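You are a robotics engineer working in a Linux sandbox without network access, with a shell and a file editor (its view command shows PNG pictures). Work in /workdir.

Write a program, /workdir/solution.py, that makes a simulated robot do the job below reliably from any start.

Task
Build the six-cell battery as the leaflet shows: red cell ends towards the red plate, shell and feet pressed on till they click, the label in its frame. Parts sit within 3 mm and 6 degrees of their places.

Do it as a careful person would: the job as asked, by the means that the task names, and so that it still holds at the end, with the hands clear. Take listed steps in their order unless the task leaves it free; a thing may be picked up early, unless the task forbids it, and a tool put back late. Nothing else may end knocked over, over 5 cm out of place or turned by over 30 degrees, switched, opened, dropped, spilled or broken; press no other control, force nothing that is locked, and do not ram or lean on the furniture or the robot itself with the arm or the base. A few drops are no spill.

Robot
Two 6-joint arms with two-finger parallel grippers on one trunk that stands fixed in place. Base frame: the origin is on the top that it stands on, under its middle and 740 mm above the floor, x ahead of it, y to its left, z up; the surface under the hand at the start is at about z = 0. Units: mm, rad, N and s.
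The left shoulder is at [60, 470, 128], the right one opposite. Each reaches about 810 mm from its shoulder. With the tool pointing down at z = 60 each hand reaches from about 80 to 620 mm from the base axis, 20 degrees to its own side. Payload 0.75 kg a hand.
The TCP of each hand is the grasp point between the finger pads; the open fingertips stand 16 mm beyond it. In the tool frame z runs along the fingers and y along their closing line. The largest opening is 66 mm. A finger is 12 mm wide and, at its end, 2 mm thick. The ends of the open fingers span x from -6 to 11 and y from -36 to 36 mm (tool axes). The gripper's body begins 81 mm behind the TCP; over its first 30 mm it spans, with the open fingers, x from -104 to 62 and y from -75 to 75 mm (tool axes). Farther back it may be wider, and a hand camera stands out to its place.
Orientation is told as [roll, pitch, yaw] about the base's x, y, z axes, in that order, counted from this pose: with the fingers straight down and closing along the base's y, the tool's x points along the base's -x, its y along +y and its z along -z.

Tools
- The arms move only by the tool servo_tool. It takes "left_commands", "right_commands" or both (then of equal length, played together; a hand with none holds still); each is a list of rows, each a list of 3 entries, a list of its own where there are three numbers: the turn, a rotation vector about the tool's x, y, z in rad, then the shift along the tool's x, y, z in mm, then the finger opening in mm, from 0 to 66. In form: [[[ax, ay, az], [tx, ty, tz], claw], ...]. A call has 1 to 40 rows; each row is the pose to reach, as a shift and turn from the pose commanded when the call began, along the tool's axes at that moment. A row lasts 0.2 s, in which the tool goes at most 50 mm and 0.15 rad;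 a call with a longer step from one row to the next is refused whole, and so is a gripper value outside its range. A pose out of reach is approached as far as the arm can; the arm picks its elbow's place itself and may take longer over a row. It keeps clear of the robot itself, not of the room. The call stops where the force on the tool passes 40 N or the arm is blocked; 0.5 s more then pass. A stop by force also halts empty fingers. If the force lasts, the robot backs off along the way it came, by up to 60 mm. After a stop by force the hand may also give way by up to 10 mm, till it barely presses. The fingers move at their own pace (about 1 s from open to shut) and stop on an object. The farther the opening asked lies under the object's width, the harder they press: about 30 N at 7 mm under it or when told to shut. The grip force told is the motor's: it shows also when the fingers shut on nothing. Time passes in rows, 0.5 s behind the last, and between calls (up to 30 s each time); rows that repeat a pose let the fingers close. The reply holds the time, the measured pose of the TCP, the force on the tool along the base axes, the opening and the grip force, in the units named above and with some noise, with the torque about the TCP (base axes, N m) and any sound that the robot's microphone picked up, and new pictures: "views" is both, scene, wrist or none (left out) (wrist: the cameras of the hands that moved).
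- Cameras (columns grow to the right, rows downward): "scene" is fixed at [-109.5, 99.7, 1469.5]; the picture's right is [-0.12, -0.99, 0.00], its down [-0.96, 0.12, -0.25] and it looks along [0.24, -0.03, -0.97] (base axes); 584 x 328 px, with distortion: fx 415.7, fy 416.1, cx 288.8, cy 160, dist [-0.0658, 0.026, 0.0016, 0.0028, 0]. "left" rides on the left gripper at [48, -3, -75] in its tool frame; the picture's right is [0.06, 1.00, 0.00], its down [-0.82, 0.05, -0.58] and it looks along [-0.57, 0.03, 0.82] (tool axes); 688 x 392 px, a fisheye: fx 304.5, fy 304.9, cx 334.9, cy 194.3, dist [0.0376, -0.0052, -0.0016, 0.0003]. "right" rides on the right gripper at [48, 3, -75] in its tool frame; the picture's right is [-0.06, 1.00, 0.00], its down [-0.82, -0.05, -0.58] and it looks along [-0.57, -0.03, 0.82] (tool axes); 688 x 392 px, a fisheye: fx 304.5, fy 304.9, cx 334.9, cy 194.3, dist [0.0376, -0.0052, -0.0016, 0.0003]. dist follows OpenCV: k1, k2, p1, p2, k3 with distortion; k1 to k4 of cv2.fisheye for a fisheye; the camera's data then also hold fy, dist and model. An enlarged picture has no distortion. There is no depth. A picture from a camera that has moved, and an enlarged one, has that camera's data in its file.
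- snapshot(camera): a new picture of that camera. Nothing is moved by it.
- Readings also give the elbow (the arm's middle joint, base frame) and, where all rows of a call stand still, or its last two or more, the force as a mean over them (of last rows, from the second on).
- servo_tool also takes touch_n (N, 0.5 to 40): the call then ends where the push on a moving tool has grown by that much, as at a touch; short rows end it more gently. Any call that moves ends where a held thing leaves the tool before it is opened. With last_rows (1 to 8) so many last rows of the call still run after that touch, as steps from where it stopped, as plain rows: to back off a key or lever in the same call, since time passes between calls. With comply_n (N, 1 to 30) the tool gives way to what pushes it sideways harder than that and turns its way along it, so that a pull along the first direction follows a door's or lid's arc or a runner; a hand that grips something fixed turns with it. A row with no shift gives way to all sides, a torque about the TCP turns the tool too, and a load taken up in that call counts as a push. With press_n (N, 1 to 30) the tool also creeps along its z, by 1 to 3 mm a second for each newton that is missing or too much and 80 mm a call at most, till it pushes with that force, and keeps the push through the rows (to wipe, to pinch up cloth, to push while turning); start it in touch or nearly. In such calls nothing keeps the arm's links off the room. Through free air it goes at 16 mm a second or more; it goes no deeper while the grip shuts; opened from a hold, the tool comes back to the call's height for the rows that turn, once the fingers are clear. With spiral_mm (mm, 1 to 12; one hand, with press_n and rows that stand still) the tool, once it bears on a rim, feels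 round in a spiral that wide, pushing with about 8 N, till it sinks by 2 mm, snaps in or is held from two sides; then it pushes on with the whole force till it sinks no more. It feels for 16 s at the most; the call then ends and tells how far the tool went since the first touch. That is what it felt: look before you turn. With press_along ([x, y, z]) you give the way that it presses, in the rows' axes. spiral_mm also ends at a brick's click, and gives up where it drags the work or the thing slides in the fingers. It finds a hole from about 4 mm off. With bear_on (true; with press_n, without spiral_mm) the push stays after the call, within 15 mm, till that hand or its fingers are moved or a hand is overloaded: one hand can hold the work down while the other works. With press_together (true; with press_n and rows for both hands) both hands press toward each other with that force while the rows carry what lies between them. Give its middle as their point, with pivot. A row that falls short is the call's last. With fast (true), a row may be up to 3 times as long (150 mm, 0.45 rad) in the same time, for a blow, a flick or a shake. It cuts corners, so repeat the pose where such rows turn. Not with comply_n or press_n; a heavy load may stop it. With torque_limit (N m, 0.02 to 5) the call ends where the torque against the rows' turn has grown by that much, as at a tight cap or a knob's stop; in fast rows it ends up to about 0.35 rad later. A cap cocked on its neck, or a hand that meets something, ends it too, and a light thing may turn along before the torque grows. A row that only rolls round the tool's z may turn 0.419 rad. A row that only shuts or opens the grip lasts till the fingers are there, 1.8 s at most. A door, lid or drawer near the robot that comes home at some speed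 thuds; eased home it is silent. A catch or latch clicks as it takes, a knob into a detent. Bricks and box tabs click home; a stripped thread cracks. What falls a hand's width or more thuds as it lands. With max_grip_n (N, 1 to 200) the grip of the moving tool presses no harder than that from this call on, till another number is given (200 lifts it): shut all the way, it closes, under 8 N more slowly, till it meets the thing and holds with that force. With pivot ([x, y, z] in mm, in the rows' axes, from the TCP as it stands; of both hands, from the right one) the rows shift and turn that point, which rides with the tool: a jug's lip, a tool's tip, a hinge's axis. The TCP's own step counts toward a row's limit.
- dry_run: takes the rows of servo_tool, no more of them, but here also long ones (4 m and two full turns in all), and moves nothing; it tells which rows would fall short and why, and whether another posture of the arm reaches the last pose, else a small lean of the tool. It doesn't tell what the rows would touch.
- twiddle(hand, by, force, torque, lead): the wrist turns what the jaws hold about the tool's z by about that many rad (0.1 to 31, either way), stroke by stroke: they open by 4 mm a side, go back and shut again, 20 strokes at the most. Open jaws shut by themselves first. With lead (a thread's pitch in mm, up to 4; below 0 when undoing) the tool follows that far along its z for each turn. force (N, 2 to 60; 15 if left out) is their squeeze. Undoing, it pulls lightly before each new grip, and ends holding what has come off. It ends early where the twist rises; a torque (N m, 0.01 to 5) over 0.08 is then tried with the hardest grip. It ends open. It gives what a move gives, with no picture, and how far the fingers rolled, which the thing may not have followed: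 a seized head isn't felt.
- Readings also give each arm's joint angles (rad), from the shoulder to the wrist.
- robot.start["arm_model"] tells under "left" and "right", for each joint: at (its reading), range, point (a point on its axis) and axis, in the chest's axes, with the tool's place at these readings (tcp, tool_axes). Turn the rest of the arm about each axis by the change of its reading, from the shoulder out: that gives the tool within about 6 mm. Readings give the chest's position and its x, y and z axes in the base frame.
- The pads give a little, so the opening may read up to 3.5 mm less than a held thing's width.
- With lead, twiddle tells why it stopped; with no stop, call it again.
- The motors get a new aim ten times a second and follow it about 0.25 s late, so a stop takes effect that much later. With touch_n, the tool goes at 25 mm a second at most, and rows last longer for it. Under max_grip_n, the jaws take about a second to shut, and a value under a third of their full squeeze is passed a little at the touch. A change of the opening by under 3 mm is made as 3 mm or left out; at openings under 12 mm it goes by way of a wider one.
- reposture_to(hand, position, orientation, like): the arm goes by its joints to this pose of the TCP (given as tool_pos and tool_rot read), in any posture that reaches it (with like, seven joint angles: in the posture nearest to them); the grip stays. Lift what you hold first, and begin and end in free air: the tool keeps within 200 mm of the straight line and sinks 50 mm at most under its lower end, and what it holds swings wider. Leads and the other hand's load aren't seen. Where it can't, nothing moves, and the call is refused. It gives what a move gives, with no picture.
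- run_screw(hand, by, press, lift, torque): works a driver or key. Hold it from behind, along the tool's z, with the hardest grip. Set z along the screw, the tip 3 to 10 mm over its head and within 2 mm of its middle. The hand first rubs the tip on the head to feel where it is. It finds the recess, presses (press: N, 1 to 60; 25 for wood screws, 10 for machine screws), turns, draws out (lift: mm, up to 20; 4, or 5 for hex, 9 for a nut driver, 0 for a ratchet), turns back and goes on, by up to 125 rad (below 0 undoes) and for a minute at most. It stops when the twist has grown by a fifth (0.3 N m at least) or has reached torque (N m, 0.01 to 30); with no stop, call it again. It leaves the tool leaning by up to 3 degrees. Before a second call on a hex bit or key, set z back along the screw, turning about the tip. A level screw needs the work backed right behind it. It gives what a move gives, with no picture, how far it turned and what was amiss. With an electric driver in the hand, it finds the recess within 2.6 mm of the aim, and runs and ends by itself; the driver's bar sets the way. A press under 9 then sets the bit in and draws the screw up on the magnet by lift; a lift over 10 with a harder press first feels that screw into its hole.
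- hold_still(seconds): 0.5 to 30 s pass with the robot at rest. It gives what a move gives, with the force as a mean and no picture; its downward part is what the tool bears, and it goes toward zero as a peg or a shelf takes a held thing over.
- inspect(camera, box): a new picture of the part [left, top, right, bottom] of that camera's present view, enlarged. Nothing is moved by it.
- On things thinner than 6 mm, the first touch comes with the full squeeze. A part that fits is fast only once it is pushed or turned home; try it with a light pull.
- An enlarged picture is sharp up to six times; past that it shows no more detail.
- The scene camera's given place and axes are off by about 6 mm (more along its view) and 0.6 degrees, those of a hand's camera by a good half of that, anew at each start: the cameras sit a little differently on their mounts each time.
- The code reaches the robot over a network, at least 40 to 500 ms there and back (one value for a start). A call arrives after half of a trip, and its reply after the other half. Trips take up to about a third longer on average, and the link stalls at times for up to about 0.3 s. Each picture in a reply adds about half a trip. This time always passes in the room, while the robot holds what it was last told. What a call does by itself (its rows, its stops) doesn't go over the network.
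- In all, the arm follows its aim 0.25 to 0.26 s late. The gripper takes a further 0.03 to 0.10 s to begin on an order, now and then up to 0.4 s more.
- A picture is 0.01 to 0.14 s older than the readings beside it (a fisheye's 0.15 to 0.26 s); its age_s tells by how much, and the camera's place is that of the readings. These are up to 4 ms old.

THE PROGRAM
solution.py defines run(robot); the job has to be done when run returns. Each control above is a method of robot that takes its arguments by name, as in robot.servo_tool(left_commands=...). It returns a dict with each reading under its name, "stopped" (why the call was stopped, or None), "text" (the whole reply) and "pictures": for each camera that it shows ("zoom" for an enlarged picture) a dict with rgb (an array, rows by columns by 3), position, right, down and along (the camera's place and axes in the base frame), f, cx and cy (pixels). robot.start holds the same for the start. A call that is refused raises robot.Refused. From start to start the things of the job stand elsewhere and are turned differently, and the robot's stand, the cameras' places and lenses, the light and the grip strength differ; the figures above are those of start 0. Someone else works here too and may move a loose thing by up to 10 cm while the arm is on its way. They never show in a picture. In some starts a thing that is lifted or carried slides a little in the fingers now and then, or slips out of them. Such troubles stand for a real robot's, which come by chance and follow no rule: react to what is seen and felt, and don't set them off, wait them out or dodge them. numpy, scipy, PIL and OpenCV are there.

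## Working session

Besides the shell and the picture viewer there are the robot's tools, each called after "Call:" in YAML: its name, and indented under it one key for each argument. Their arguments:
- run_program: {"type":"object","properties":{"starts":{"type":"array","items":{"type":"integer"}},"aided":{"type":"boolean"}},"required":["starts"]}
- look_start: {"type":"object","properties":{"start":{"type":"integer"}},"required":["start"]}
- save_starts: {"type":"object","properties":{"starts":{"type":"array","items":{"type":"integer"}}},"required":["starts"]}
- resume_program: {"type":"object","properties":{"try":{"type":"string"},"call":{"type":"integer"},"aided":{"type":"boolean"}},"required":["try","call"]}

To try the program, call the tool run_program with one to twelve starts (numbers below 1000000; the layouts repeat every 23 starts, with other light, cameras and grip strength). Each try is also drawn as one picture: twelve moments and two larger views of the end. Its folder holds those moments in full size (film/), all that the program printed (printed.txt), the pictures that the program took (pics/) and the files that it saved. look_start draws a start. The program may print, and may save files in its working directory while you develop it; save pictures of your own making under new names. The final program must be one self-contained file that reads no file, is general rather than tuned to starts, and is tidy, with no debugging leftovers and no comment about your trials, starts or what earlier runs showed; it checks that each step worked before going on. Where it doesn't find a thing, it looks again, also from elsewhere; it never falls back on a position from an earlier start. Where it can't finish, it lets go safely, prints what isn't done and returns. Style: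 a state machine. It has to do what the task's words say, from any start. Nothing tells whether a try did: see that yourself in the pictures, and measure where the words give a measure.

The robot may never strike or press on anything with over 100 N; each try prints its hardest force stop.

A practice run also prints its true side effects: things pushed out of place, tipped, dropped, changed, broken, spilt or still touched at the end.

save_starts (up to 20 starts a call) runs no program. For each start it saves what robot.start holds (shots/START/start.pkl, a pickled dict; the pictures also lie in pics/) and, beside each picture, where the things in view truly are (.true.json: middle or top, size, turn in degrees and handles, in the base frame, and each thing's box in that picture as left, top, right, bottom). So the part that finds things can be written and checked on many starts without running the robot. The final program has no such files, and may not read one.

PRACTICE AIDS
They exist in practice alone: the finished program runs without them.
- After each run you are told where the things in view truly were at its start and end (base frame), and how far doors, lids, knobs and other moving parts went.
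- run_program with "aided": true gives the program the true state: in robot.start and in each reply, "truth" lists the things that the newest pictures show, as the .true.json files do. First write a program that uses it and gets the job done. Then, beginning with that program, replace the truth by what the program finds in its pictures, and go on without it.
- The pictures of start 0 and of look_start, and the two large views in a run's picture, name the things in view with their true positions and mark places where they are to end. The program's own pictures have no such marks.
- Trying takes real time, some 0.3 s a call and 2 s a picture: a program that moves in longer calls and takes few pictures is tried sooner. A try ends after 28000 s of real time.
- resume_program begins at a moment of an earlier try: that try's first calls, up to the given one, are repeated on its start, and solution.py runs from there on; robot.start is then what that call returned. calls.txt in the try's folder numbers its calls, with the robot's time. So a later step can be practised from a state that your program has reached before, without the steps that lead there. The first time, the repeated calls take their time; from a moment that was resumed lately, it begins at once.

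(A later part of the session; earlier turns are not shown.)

```bash
cd /workdir; cat dev/src/35_parts.py dev/src/40_bench.py
```

```text
# --------------------------------------------------------------------------- the parts
# Each part's frame lies in its middle, with x along it and z up as it sits in the battery.

def block_shape(half, details):
    """A box; details(y) gives the edges and spots of the face at y, and details(None) those of the top."""
    half = np.array(half, float)
    faces = {key: details(key) for key in (half[1], -half[1], None)}

    def shape(eye):
        sight = unit(eye * (0, 1, 1) + 1e-6)
        shown = [faces[np.sign(eye[1]) * half[1]]] if abs(sight[1]) > 0.2 else []
        shown += [faces[None]] if sight[2] > 0.2 or not shown else []
        spots = [(name, points, weight / len(shown)) for _, marks in shown for name, points, weight in marks]
        aside = np.array([0, sight[2], -sight[1]]) * (np.abs(sight[:0:-1]) @ half[1:] + 3)
        beside = [way * aside + (share * half[0], 0, 0) for way in (1, -1) for share in (-0.9, 0, 0.9)]
        spots.append((spots[0][0], np.vstack([grid((-half[0] - 6, half[0] + 6), (0,), (0,)), beside]), -0.7))
        return np.vstack([box_edges(eye, half)] + [edges for edges, _ in shown]), spots
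    return shape


def plate_shape(colour):
    along = (-18, -14, -10, -6, 6, 10, 14, 18)

    def details(y):
        if y is None:
            return np.vstack([segment((x, -2, 9), (x, 2, 9)) for x in (-3, 3)]), [(colour, grid(along, (0,), (9,)), 1.0)]
        edges = [panel(-16.3, 16.3, y, -5, 5)] + [segment((x, y, 5), (x, y, 9)) for x in (-3, 3)]
        return np.vstack(edges), [(colour, np.vstack([grid(along, (y,), (7,)), grid((-18.4, 18.4), (y,), (-4, 2))]), 1.0)]
    return block_shape((20.5, 2, 9), details)


def connector_details(y):
    bounds, between = grid((-13.5, 0, 13.5), (-0.6, 0.6), (0,)).sum(1), (-17, -11.2, -6.7, -2.2, 2.2, 6.7, 11.2, 17)
    if y is None:
        return np.vstack([segment((x, -3, 9), (x, 3, 9)) for x in bounds]), [('yellow', grid(between, (0,), (9,)), 1.0)]
    return np.vstack([segment((x, y, -1), (x, y, 9)) for x in bounds]), [('yellow', grid(between, (y,), (-5, 5)), 1.0)]


def board_details(y):
    if y is None:
        edges = [segment((x, side * 0.8, z), (x, side * 3, z)) for side in (1, -1)
                 for x, z in ((-57.5, 7), (-47.5, 7), (-40.5, 8), (-34.5, 8), (34.5, 8), (40.5, 8), (47.5, 7), (57.5, 7))]
        return np.vstack(edges), [('green', grid(np.linspace(-58, 58, 12), (0,), (9,)), 1.0)]
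    edges = [panel(*(way * np.array(span)), np.sign(y) * 3, low, high) for way in (1, -1)
             for span, low, high in (((47.5, 57.5), -7, 7), ((34.5, 40.5), 2, 8))]
    bare = np.vstack([grid((-31, -23, -12, 0, 12, 23, 31), (y,), (7.5,)), grid((-44, -31, -12, 12, 31, 44), (y,), (0,))])
    return np.vstack(edges), [('green', bare, 1.0)]


def cell_shape(eye):
    edges = [flanks(eye, -31, 26, 9), ring(eye, 25, 9), ring(eye, -32.3, 8.8, -1), ring(eye, 32, 8.8, 1)]
    sight = unit(eye * (0, 1, 1) + 1e-6)
    aside = np.cross((1, 0, 0), sight)

    def band(xs, across):
        return np.array([(x, 0, 0) + a * aside + np.sqrt(max(81 - a * a, 0)) * sight for x in xs for a in across])
    outside = np.vstack([band((-24, -8, 8), (-13, 13)), [(-42, 0, 0)]])
    return np.vstack(edges), [('teal', band(np.linspace(-28, 20, 7), (-6.5, 0, 6.5)), 0.6),
                              ('red', band((28.5,), (-5, 0, 5)), 0.4), ('teal', outside, -0.5)]


def foot_shape(eye):
    swap = [2, 0, 1]
    back = [1, 2, 0, 4, 5, 3]
    top = ring(eye[swap], 3.2, 8, 1) if eye[2] > 0 else ring(eye[swap], 3.2, 8)
    edges = np.vstack([top, ring(eye[swap], -4, 8, -1), flanks(eye[swap], -4, 3, 8)])[:, back]
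    sight = unit(eye)
    aside = unit(np.cross(sight, (0.1, 0.2, 1)))
    circle = np.array([np.cos(a) * aside + np.sin(a) * np.cross(sight, aside) for a in np.arange(10) * np.pi / 5])
    return edges, [('dark', np.vstack([3.5 * circle, 6 * aside, -6 * aside]), 1.0), ('dark', 13 * circle, -1.0)]


def shell_shape(eye):
    lines = [rectangle(48.2, 21.1, 7.5), rectangle(49.35, 22.25, 7.5)]
    inside = grid(np.linspace(-105, 105, 9), (-25.5, -10, 10, 25.5), (7.5,))
    outside = np.vstack([grid(np.linspace(-100, 100, 6), (-42, 42), (0,)), grid((-125, 125), (-15, 15), (0,))])
    return np.vstack([box_edges(eye, (111.9, 28.9, 7.4))] + lines), [('grey', inside, 1.0), ('grey', outside, -0.4)]


def label_shape(eye):
    margin = np.vstack([grid((-42, 42), (-14, 0, 14), (0,)), grid(np.linspace(-30, 30, 5), (-17,), (0,))])
    dispenser = np.vstack([grid((0, 20, 40), (-45, -27, 27, 45), (0,)), grid((55, 75), (-30, 0, 30), (0,))])
    return rectangle(45, 19, 0), [('white', margin, 1.0), ('white', dispenser, -0.7), ('blue', dispenser, -0.7)]


def leaflet_shape(eye):
    return polygon(apply(LEAFLET_SHEET, [(0, -210, -148), (0, 210, -148), (0, 210, 148), (0, -210, 148)])), []


UPRIGHT = ((0, 0, 0),)
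EITHER_WAY = UPRIGHT + ((0, 0, 2),)
UP_OR_FLAT = UPRIGHT + ((1, 0, 0), (-1, 0, 0))
LEAFLET_SHEET = pose(axes=rotation((0, 0.46, 0))) @ pose((0, 0, 148))


class Kind:
    """A sort of part."""

    def __init__(self, name, half, shape, colour, gaps, sure, rests=UP_OR_FLAT, spins=2, tips=2.5, shifts=(0, 8, -8),
                 entry=14.0, release=1.5, play=5.0, force=24.0):
        self.name, self.half, self.shape = name, np.array(half, float), shape
        self.colour, self.gaps = colour, gaps  # the colour that gives it away, and the width of gaps in that colour
        self.sure = sure  # the least score of a close picture that does show it
        self.rests = [rotation(np.pi / 2 * np.array(rest)) for rest in rests]  # the ways it may lie
        self.spins = [flat_pose(0, 0, 0, 2 * np.pi * k / spins) for k in range(spins)]  # turns that leave it the same
        self.tips, self.shifts = tips, shifts  # the fingertips take it at this height, at one of these places along it
        self.entry, self.release = entry, release  # it is lined up, and let go, this far over its seat
        self.play = play  # held up by less than this, it has entered its seat
        self.force = force  # the most that it is pressed with

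    def height(self, axes):
        """How high its middle is when it lies like that on the bench."""
        return self.half[2] if self is CELL else np.abs(axes[2]) @ self.half

    def corners(self, frame):
        return apply(frame, grid((-1, 1), (-1, 1), (-1, 1)) * self.half)


BLACK_PLATE = Kind('black plate', (20.5, 2, 9), plate_shape('dark'), 'dark', 9, 0.8)
WHITE_PLATE = Kind('white plate', (20.5, 2, 9), plate_shape('cream'), 'cream', 9, 0.7)
RED_PLATE = Kind('red plate', (20.5, 2, 9), plate_shape('red'), 'red', 11, 0.8)
BOARD = Kind('board', (60, 3, 9), block_shape((60, 0.8, 9), board_details), 'green', 15, 0.65, shifts=(0, 14, -14, 25, -25))
CONNECTOR = Kind('connector', (20, 3, 9), block_shape((20, 3, 9), connector_details), 'yellow', 4, 0.8)
CELL = Kind('cell', (32.5, 9, 9), cell_shape, 'teal', 4, 0.88, EITHER_WAY, spins=1, tips=-3.0, shifts=(0, 7, -7, 14, -14),
            entry=24.0, release=6.5, play=2.5)
SHELL = Kind('upper shell', (112, 29, 7.5), shell_shape, 'grey', 1, 0.8, UPRIGHT, tips=0.5, shifts=(0, 12, -12),
             entry=15.0, release=1.0, play=4.0, force=30.0)
FOOT = Kind('foot', (8, 8, 4), foot_shape, 'dark', 4, 0.95, UPRIGHT, spins=12, tips=-2.0, shifts=(0,),
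            entry=7.5, release=0.0, play=3.5, force=30.0)
LABEL = Kind('label', (45, 19, 0.1), label_shape, 'white', 1, 0.8, EITHER_WAY)
PLATES = (BLACK_PLATE, WHITE_PLATE, RED_PLATE)


def patches(view, kind, height):
    """Poses on a level plane where patches of a kind's colour suggest it; a patch that is too short may be either end."""
    mask = (view.colour(kind.colour) > 0.45).astype(np.uint8)
    scale = view.focal[0] / (view.height + 30 - height)
    if kind in (SHELL, LABEL):
        mask = cv2.morphologyEx(mask, cv2.MORPH_CLOSE, disc(5 * scale))
        mask = cv2.morphologyEx(mask, cv2.MORPH_OPEN, disc(kind.half[1] * scale))
    count, labels = cv2.connectedComponents(cv2.dilate(mask, disc(kind.gaps * scale)))
    stride = 1 + len(rows) // 40000
    rows, columns = rows[::stride], columns[::stride]
    points = view.on_plane(np.c_[columns, rows], height)
    shown = view.sees(points) & (np.abs(points[:, :2] - (300, 0)) < (420, 760)).all(1)
    points, numbers = points[shown, :2].astype(np.float32), labels[rows, columns][shown]
    for number in np.flatnonzero(np.bincount(numbers, minlength=count) >= 8):
        middle, sides, angle = cv2.minAreaRect(points[numbers == number])
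        lacking = 2 * kind.half[0] - max(sides)
        if -32 < lacking < kind.half[0] and min(sides) < 2 * kind.half[1:].max() + 32:
            patch = flat_pose(*middle, height, np.radians(angle) + (sides[1] > sides[0]) * np.pi / 2)
            for shift in (lacking / 2, -lacking / 2) if abs(lacking) > 22 else (0,):
                yield patch @ pose((shift, 0, 0))


def disc(size):
    size = 2 * int(size / 2) + 1
    return cv2.getStructuringElement(cv2.MORPH_ELLIPSE, (size, size))


def spread_of(kind, shift):
    """How far a part's pose may be from a guess that is good to about that shift."""
    turn = shift / max(kind.half[0], 15)
    return shift, shift, shift, 0.003 if kind is CELL else min(0.02 * shift, shift / kind.half[1]), turn, turn


def locate(view, kind, guess):
    """The best fit for a part that should be near a guess."""
    fits = find(view, kind, lambda place: np.linalg.norm((place - guess[:3, 3])[:2]) < 25 + kind.half[0] / 2)
    return max(fits + [Fit(kind.shape, [view], guess, spread_of(kind, 3.0)).run()], key=lambda fit: fit.score)


def find(view, kind, wanted=lambda place: True, support=3.0):
    """Fits for the things of that kind which one picture shows."""
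    found = []
    for patch in patches(view, kind, support + kind.half[2]):
        if wanted(patch[:3, 3]):
            size = max(kind.half[0], 15)
            spread = (3.5, 2.5 + size / 50, 2.5, 0.03, 2.5 / size, 3.5 / size)
            guesses = [pose((*patch[:2, 3], support + kind.height(rest)), patch[:3, :3] @ rest) for rest in kind.rests]
            found.append(max((Fit(kind.shape, [view], guess, spread, patch[:3, :3]).run(480, 2) for guess in guesses),
                             key=lambda fit: fit.score))
    return found
# --------------------------------------------------------------------------- what stands on the bench

DISPENSER_TOP = 75.0
SHELL_TOP = 31.0
CARRY = 72.0


class Part:
    def __init__(self, kind, frame, score):
        self.kind, self.pose, self.score, self.seat = kind, frame, score, None

    @property
    def place(self):
        return self.pose[:3, 3]

    @property
    def toppled(self):
        return abs(self.pose[2, 2]) < 0.55

    def box(self):
        return Box(self.pose, self.kind.half, 1.0)


class Seat:
    """A part's place in the battery, in the jig's frame."""

    def __init__(self, step, kind, x, y, z, yaw=0.0):
        self.step, self.kind, self.pose = step, kind, flat_pose(x, y, z, yaw)
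        self.part, self.tries = None, 0


def leaflet_seats():
    """The seats in the leaflet's order."""
    plates = zip((BLACK_PLATE, WHITE_PLATE, WHITE_PLATE, RED_PLATE), (-105, -35, 35, 105))
    return ([Seat(2, kind, x, -4.0, 19, np.pi / 2) for kind, x in plates]
            + [Seat(3, BOARD, -30, 22.25, 19), Seat(3, CONNECTOR, 70, 22.25, 19)]
            + [Seat(4, CELL, bay, lane, 19) for bay in BAYS[::-1] for lane in LANES[::-1]]
            + [Seat(5, SHELL, 0, 0.45, SHELL_TOP - 7.5)]
            + [Seat(6, FOOT, x, 0.45, SHELL_TOP + 4) for x in (-90, 90)]
            + [Seat(7, LABEL, 0, 0.45, SHELL_TOP)])


class Box:
    """Something to keep away from by a margin."""

    def __init__(self, frame, half, margin):
        self.place, self.inverse, self.half, self.margin = frame[:3, 3], inverse(frame), np.array(half, float), margin

    def clearance(self, points):
        outside = np.abs(apply(self.inverse, points)) - self.half
        return np.linalg.norm(np.maximum(outside, 0), axis=-1) + np.minimum(outside.max(-1), 0) - self.margin


FINGER_SKIN = np.array([(x, y, TIP[2] - up) for up in (0, 3, 6, 10, 15, 22, 30, 45, 60, 75)
                        for x in np.linspace(-2 - 0.36 * up, 8 + 0.19 * up, 4) for y in (0.1 * up, 1.5 + 0.46 * up)])
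HAND_SKIN = np.vstack([grid((-40, -6, 28), np.linspace(-78, 78, 9), (-75, -105)), grid((38, 62), (-22, 0, 22), (-72, -100)),
                       grid((-120, -90, -60), (-25, 0, 25), (-94, -145)), grid((-35, 35), (-35, 35), (-160, -200, -235))])


def hand_points(tool, width):
    """Points on the skin of the hand; those of the fingers come first."""
    finger = FINGER_SKIN + (0, width / 2, 0)
    return apply(tool, np.vstack([finger, finger * (1, -1, 1), HAND_SKIN]))


class Bench:
    """The parts, the seats and all that the hands must keep clear of."""

    CELLS = grid(np.arange(-100, 760, 5), np.arange(-700, 700, 5), (0,)).reshape(172, 280, 3)

    def __init__(self):
        self.jig, self.parts, self.seats = None, [], leaflet_seats()
        self.bare, self.top = np.zeros(self.CELLS.shape[:2], np.float32), None
        self.fixtures = {'trunk': Box(pose(), (0, 0, 600), 42), 'flange': Box(pose(), (48, 48, 16), 3)}

    def note_arm(self, arm):
        foot = pose(arm.chain.shoulder * (1, 1, 0))
        self.fixtures[arm.side + ' plate'] = Box(foot, (92, 92, 20), 5)
        self.fixtures[arm.side + ' base'] = Box(foot, (0, 0, 135), 100)

    def goal(self, seat):
        return self.jig @ seat.pose

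    def loose(self, kind):
        return [part for part in self.parts if part.kind is kind and part.seat is None]

    def open_seats(self, kind):
        return [seat for seat in self.seats if seat.kind is kind and seat.part is None]

    def in_jig(self, place):
        return (np.abs(apply(inverse(self.jig), place)[:2]) < (128, 45)).all()

    def may_lie(self, place):
        """Whether a part could lie loose there."""
        return self.top.clearance(place) < 0 and all(box.clearance(place) + box.margin > 3 for box in self.fixtures.values())

    def boxes(self, ignore=(), jig=True):
        boxes = list(self.fixtures.values()) + [part.box() for part in self.parts if part not in ignore]
        if jig and self.jig is not None:
            boxes += [Box(self.jig, (112, 29, 22), 1), Box(self.jig, (126, 43, 14), 1)]
        return boxes

    def clearance(self, tool, width, boxes, load=None):
        """The least room that the hand, and the points of its load, have at that pose."""
        points = hand_points(tool, width)
        room = min(points[:, 2].min() + 2, points[2 * len(FINGER_SKIN):, 2].min() - 12)
        points = points if load is None else np.vstack([points, apply(tool, load)])
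        near = [box for box in boxes if box.clearance(tool[:3, 3]) < 260]
        return min([room] + [box.clearance(points).min() for box in near])

    def note_bare(self, view):
        """Marks where the picture shows the bare bench."""
        blue = view.sample('blue', view.project(self.CELLS), 0) * view.sees(self.CELLS)
        self.bare = np.maximum(self.bare, blue * (np.linalg.norm(self.CELLS - view.pose[:3, 3], axis=2) < 1.8 * view.height))

    def is_bare(self, points):
        return lookup(self.bare, ((points - self.CELLS[0, 0]) / 5)[..., 1::-1]) > 0.5

    def find_edges(self):
        """The bench's top is the box round the largest bare patch; the room's wall is behind it."""
        mask = cv2.morphologyEx((self.bare > 0.5).astype(np.uint8), cv2.MORPH_OPEN, disc(3))
        labels = cv2.connectedComponents(mask)[1]
        if not labels.any():
            raise Trouble('the bench is not seen')
        points = self.CELLS[labels == 1 + np.bincount(labels.ravel())[1:].argmax()]
        self.top = Box(pose((points.max(0) + points.min(0)) / 2), np.ptp(points, axis=0) / 2 + 100 * UP, 0)
        self.fixtures['wall'] = Box(pose((points[:, 0].max() + 60, 0, 0)), (50, 800, 800), 0)

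    def find_leaflet(self, views):
        """The leaflet hides a long strip of the bench, with bare bench before it and at its ends."""
        hidden = grid((10, 50, 90), np.linspace(-200, 200, 21), (0,))
        bare = np.vstack([grid((-12,), np.linspace(-200, 200, 21), (0,)), grid((10, 30, 50, 70, 90), (-225, 225), (0,))])
        frames = np.array([flat_pose(x, y, 0, yaw) for x, y, yaw in grid(range(350, 650, 10), range(-460, 470, 10), (-0.2, 0, 0.2))])
        share = [self.is_bare(carried(frames, points)).mean(1) for points in (bare, hidden)]
        guess = frames[np.argmax(share[0] - 2 * share[1])]
        fit = Fit(leaflet_shape, views, guess, (6, 10, 2, 0.003, 0.03, 0.04)).run(600)
        if fit.lines > 0.3:
            self.fixtures['leaflet'] = Box(fit.pose @ LEAFLET_SHEET @ pose((5, 0, 0)), (5, 210, 149), 8)
            self.fixtures['stand'] = Box(fit.pose @ pose((100, 0, 0)), (95, 210, 16), 3)
        return fit

    def note_dispenser(self, label):
        level = flat_pose(*label[:2, 3], 0, yaw_of(label))
        self.fixtures['dispenser'] = Box(level @ pose((36, 0, 0)), (54, 58, DISPENSER_TOP), 4)
        self.fixtures['peel bar'] = Box(level @ pose((-18, 0, DISPENSER_TOP - 3)), (5, 50, 3), 1.5)

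    def overlapping(self, kind, frame):
        """The loose parts that lie where a part of that kind would at that pose."""
        box = Box(frame, kind.half, 3)
        return [part for part in self.parts if part.seat is None and (part.kind is LABEL) == (kind is LABEL)
                and min(part.box().clearance(frame[:3, 3]) - 2, box.clearance(part.place)) < 0]

    def note(self, kind, fit):
        """Takes in a sighting: a new part, or a better pose for a known one."""
        others = self.overlapping(kind, fit.pose)
        if not any(part.score >= fit.score + 0.25 * (part.kind is not kind) for part in others):
            self.forget([part for part in others if fit.score > part.score + 0.25 * (part.kind is not kind)])
            self.parts.append(Part(kind, fit.pose, fit.score))

    def forget(self, parts):
        self.parts = [part for part in self.parts if part not in parts]
```

```bash
cd /workdir; cat dev/src/45_plans.py dev/src/50_skills.py
```

```text
# --------------------------------------------------------------------------- choosing an arm and a hold

LEANS = (0.0, 0.15, -0.15, 0.3, -0.3, 0.42, -0.42, 0.55, -0.55)
RELAY = 9.0  # the cost of standing a part on the bench and taking it anew

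# A plan: the arm; the turn from the part's pose to its pose in the shut fingers, and the tool's pose in that;
# and the pose to bring it to, or None if it has to go by way of the bench.
Plan = namedtuple('Plan', 'cost arm turn hold goal')


def holding(along, tips, yaw=0.0, lean=0.0):
    """The tool's pose in the frame of a part that it holds from above."""
    return tool_pose((along, 0, tips + 4 * abs(np.sin(lean))), yaw, lean) @ pose(-TIP)


def thickness(kind, hold):
    return 2 * kind.half[np.abs(hold[:3, 1]).argmax()]


def handing_place(kind):
    """How far from a part's middle each of two hands holds it."""
    return min(kind.half[0] - 9, 14)


def holds(part):
    """The ways to take a part, each with its cost and whether it also serves to put the part in."""
    kind = part.kind
    if part.toppled:
        upright = pose(axes=rotation((np.sign(part.pose[2, 1]) * -np.pi / 2, 0, 0)))
        return [(upright @ holding(way * handing_place(kind), 1.0 - kind.half[1], yaw, lean), 10 * abs(lean), True)
                for way in (1, -1) for yaw in (0, np.pi) for lean in LEANS[:7]]
    ways = [(holding(along, kind.tips, yaw, lean), abs(along) / 7 + 10 * abs(lean), abs(lean) < 0.5)
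            for along in kind.shifts for yaw in ((0, np.pi) if kind is CELL else (0,)) for lean in LEANS]
    if kind in PLATES + (CONNECTOR,):
        ways += [(holding(0, -2.0, np.pi / 2, lean), 3 + 10 * abs(lean), False) for lean in LEANS]
    return ways


def turns(part):
    """The turns by which the fingers may come at a part, each with its cost; a roll tips any but a cell a little."""
    kind = part.kind
    rolls = {CELL: (0.2, 0.4), SHELL: (0.06,), FOOT: ()}.get(kind, () if part.toppled else (0.13,))
    rolls = [(0, 0)] + [(way * roll, 8 * roll if kind is CELL else 6) for roll in rolls for way in (1, -1)]
    return [(spin @ pose(axes=rotation((roll, 0, 0))), cost) for roll, cost in rolls
            for spin in kind.spins[:1 if part.toppled else None]]


def meetings(arm, hold):
    """The pose in which an arm holds out a toppled part, its top turned to the other arm."""
    frames = [pose((290, 0, 130), rotation((arm.sign * np.pi / 4, 0, 0)) @ rotation((0, 0, yaw))) for yaw in (0, np.pi)]
    return [frame for frame in frames if (frame @ hold)[2, 2] < 0]


def cheapest(options):
    return min(options, key=lambda option: option[0], default=(np.inf, None))


class Planner:
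    """Plans for bringing a part to a seat."""

    def __init__(self, bench, arms, part, seat):
        self.bench, self.arms, self.part, self.seat = bench, arms, part, seat
        self.round_seat = bench.boxes([part] + [other for other in bench.parts if other.kind is CELL or not other.seat], jig=False)
        ways = [(arm, hold, cost, *(self.putting(arm, hold) if serves else (np.inf, None)))
                for arm in arms for hold, cost, serves in holds(part)]
        self.least = min(cost + put for _, _, cost, put, _ in ways)
        if self.least == np.inf:
            raise Trouble('the seat of the %s is out of reach' % part.kind.name)
        self.options = [Plan(cost + put - self.least, arm, None, hold, goal) if part.toppled or put < self.least + RELAY
                        else Plan(cost + RELAY, arm, None, hold, None) for arm, hold, cost, put, goal in ways]

    def putting(self, arm, hold):
        """The cost of putting the part in with that hold, and its pose then."""
        kind = self.part.kind
        goals = meetings(arm, hold) if self.part.toppled else [self.bench.goal(self.seat) @ spin for spin in kind.spins]
        return cheapest((arm.cost(goal @ pose(kind.release * UP) @ hold, thickness(kind, hold) + 5, self.round_seat), goal)
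                        for goal in goals)

    def best(self, frame, arms):
        """The cheapest plan if the part lies at that pose."""
        boxes, best = self.bench.boxes([self.part]), Plan(np.inf, None, None, None, None)
        for option in sorted(self.options, key=lambda option: option.cost):
            for turn, cost in turns(self.part) if option.arm in arms else ():
                if option.cost + cost < best.cost:
                    cost += option.arm.cost(frame @ turn @ option.hold, thickness(self.part.kind, option.hold) + 8, boxes)
                    best = cheapest([best, option._replace(cost=option.cost + cost, turn=turn)])
        return best

    def resting_place(self, arm, hold):
        """A bare spot on which that arm can stand the part, and from which it gets to its seat most easily."""
        half, bench = self.part.kind.half, self.bench
        boxes, side = bench.boxes([self.part]), np.sign(bench.goal(self.seat)[1, 3])
        ground = grid(np.linspace(-1, 1, 9) * (half[0] + 10), np.linspace(-1, 1, 5) * (half[1] + 14), (-half[2],))
        frames = np.array([flat_pose(x, y, half[2], yaw) for x, y, yaw in
                           grid(range(110, 450, 15), range(-300, 310, 15), np.arange(8) * np.pi / 4)])
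        frames = frames[np.linalg.norm(carried(frames @ hold, np.array([[0, 0, -WRIST_TO_TCP]]))[:, 0] - arm.chain.shoulder, axis=1) < REACH - 14]
        frames = frames[bench.is_bare(carried(frames, ground)).all(1)]
        room = np.min([box.clearance(carried(frames, ground + 10 * UP)).min(1) for box in boxes], 0)
        order = np.argsort(np.abs(frames[:, 1, 3] - side * 25) / 15 - np.minimum(room, 25) / 6)
        best = (np.inf, None)
        for rank, frame in enumerate(frames[order][room[order] > 0][:500]):
            cost = arm.cost(frame @ hold, thickness(self.part.kind, hold) + 14, boxes)
            if cost < best[0]:
                best = cheapest([best, (cost + self.best(frame, self.arms).cost, frame)])
            if best[0] < 2 + rank / 40:
                break
        return best[1]
# --------------------------------------------------------------------------- what an arm can do

HOVER = 24.0


def squared(frame):
    """A held part's pose in the tool's frame as the pads leave it: midway between them and parallel to them."""
    k = np.abs(frame[1, :3]).argmax()
    across = frame[:3, k] * np.sign(frame[1, k])
    return pose(frame[:3, 3] * (1, 0, 1), rotation(np.cross(across, (0, 1, 0))) @ frame[:3, :3])


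def sighting(point, distance, yaw, pitch=0.0, roll=0.0):
    """The tool's pose from which its camera sees that point at that distance, between the fingers."""
    return tool_pose(point, yaw, pitch, roll) @ pose(-np.array([48, 0, -75]) - distance * unit((-0.36, 0, 0.93)))


class Worker(Arm):
    """An arm that knows the bench: it keeps clear of things, looks at parts, takes them and sets them down."""

    def __init__(self, robot, side, bench):
        super().__init__(robot, side)
        self.bench, self.parking = bench, tool_pose((280, self.sign * 400, 230))
        bench.note_arm(self)

    # ---- getting about

    def load(self):
        if self.held is not None:
            return apply(self.in_hand, grid(np.linspace(-1, 1, 9), (-1, 1), (-1, 1)) * self.held.kind.half)

    def room(self, tool):
        return self.bench.clearance(tool, max(self.width, self.claw), self.bench.boxes([self.held]), self.load())

    def can_go(self, tool, room=10.0):
        return self.chain.posture(tool) is not None and self.room(tool) > room

    def raised(self, tool, height):
        return self.chain.drawn_in(shifted(tool, UP * max(height - tool[2, 3], 0)))

    def routes(self, target):
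        """Ways to target, the lowest and shortest first, as their room to spare and their joint angles."""
        for height in (CARRY, 100, 135, 180):
            first, last = self.raised(self.pose, height), self.raised(target, height)
            hub = np.array([270, self.sign * 200, height])
            for stops in ([last], [pose(hub, first[:3, :3]), last], [pose(hub, last[:3, :3]), last]):
                try:
                    rise, across = self.line(first, 12.0), []
                    for stop in stops:
                        across += self.line(stop, start=(rise + across)[-1])
                    fall = self.line(target, 12.0, across[-1])
                except Trouble:
                    continue
                room = min(self.room(self.chain.forward(joints)) for joints in rise[-1:] + across)
                yield room, rise + rise[-1:] * (len(rise) > 1) + across + across[-1:] * (len(fall) > 1) + fall

    def travel(self, target):
        """Goes up, across and down to target."""
        room, path = -np.inf, None
        for route in self.routes(target):
            room, path = max((room, path), route, key=lambda option: option[0])
            if room > 9:
                break
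        if room < 0:
            raise Trouble('the %s arm has no clear way' % self.side)
        self.follow(path)

    def rise(self, height):
        self.move(self.raised(self.pose, self.pose[2, 3] + height), 5.0, free=False)

    def park(self):
        if np.linalg.norm((self.pose - self.parking)[:3, 3]) > 30:
            self.travel(self.parking)

    def cost(self, tool, opening, boxes):
        """How awkward it is to come down to that pose and work there."""
        joints = self.chain.posture(tool)
        if joints is None or self.chain.posture(shifted(tool, UP * 32), 0.3) is None:
            return np.inf
        room = self.bench.clearance(tool, opening, boxes)
        return max(3 - room, 0) + 2 * max(-room, 0) + 0.2 * abs(joints[5])

    # ---- looking

    def picture_of(self, kind, frame, margin=10.0):
        return self.zoom_on(kind.corners(frame), margin)

    def vantage(self, point, distance, yaw, turns):
        """The first pose, of those turned from yaw by these angles, from which to look at a point; or None."""
        for extra, pitch in ((0, 0.0), (0, 0.25), (0, -0.25), (45, 0.0), (45, 0.3), (45, -0.3)):
            for turn in turns:
                tool = sighting(point, distance + extra, yaw + turn, pitch)
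                if self.can_go(tool):
                    return tool

    def side_view(self, kind, frame, tool):
        """A picture of a part from beside the pose in which the tool is to work on it."""
        yaw = yaw_of(tool @ pose(axes=DOWN))
        vantage = self.vantage(frame[:3, 3], max(110 + kind.half[0], 140), yaw, (0.8, -0.8, 0.45, -0.45, 1.4, -1.4, 0))
        self.travel(self.raised(tool, 100) if vantage is None else vantage)
        return self.picture_of(kind, frame, 25.0)

    def measure_load(self):
        """Finds how the part lies in the fingers."""
        kind = self.held.kind
        view = self.picture_of(kind, self.pose @ self.in_hand).in_hand()
        fit = Fit(kind.shape, [view], self.in_hand, (2, 0.25, 1.2, 0.003, 1.5 / max(kind.half[0], 20), 0.004), np.eye(3)).run()
        if fit.score < kind.sure - 0.25:
            raise Trouble('the %s is not seen in the hand' % kind.name)
        self.in_hand = fit.pose

    # ---- handling

    def grips(self, width):
        return max(width - 4.5, 1.0) < self.width < width + 2

    def take(self, part, frame, hold):
        """Comes down from just above a part and closes on it."""
        tool, width = frame @ hold, thickness(part.kind, hold)
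        self.grip(max(width + 9, 14))
        self.settle(tool @ pose((0, 0, -16)), across=1.0, height=2.5, turn=0.02)
        self.move(tool @ pose((0, 0, -3)), 4.0)
        self.settle(tool, across=0.8, height=0.7, turn=0.015, tries=4)
        if np.linalg.norm((self.pose - tool)[:3, 3]) > 3.5:
            raise Trouble('the fingers do not get round the %s' % part.kind.name)
        in_hand = squared(inverse(self.pose) @ frame)
        self.grip(0)
        if not self.grips(width):
            raise Trouble('the fingers missed the %s' % part.kind.name)
        self.held, self.in_hand = part, in_hand

    def tool_for(self, frame):
        return frame @ inverse(self.in_hand)

    def let_go(self, by):
        self.held.pose, self.held = self.pose @ self.in_hand, None
        self.grip(max(self.width + by, 13))

    def set_down(self, frame):
        """Stands the held part on the bench."""
        self.travel(shifted(self.tool_for(frame), UP * HOVER))
        self.measure_load()
        tool = self.tool_for(frame)
        self.settle(shifted(tool, UP * 8), across=1.5, height=2.0)
        self.descend(shifted(tool, UP * -0.8), 2.0)
        self.let_go(14.0)
        self.rise(HOVER)

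    def slot_in(self, goal):
        """Lowers the held part into its seat, trying a little to each side until it goes in."""
        kind = self.held.kind
        for offset in ((0, 0), (0, 0), (0, 0.9), (0, -0.9), (1.2, 0), (-1.2, 0)):
            self.measure_load()
            tool = self.tool_for(goal @ pose((*offset, 0)))
            self.settle(shifted(tool, UP * kind.entry))
            if self.descend(shifted(tool, UP * kind.release)) < kind.play:
                return
            self.move(shifted(tool, UP * (kind.entry + 3)), 3.0, free=False)
        raise Trouble('the %s does not go into its seat' % kind.name)

    def tuck_in(self, goal):
        """Lowers a cell with one end first, slides that end against its plate and lets the other end down."""
        def tool(way, along, height, tilt):
            return self.tool_for(goal @ pose((way * along, 0, height), rotation((0, way * tilt, 0))))
        first = min((1, -1), key=lambda way: np.linalg.norm(self.chain.wrist(tool(way, 0, 20, 0.13))))
        for way, shove in ((first, 2.0), (first, 3.5), (-first, 2.5)):
            self.measure_load()
            self.settle(tool(way, -1.5, CELL.entry, 0.13), across=0.7)
            if self.descend(tool(way, -1.5, 15.5, 0.13)) < CELL.play:
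                self.move(tool(way, shove, 15.5, 0.13), 1.2, free=False)
                self.move(tool(way, shove - 0.8, 11.5, 0.0), 1.2, free=False)
                if self.descend(tool(way, shove - 1.4, CELL.release, 0.0)) < CELL.play:
                    return
            self.move(tool(way, 0, CELL.entry + 3, 0.0), 3.0, free=False)
        raise Trouble('the cell does not go between its plates')

    def press(self, tool, force, click=False):
        """Presses with the fingertips, ever harder, until they get to tool or until a click; tells whether they did."""
        self.travel(shifted(tool, UP * 14))
        self.settle(shifted(tool, UP * 12), across=0.8, height=2.0, turn=0.02)
        self.sounds = ''
        self.descend(tool)
        for share in (0.3, 0.5, 0.7, 0.85, 1.0, 1.0):
            if 'click' in self.sounds if click else self.above(tool) < 0.7:
                break
            self.push(tool, share * force)
        home = 'click' in self.sounds or self.above(tool) < 1.0
        self.move(shifted(tool, UP * 14), 4.0, free=False)
        return home
```

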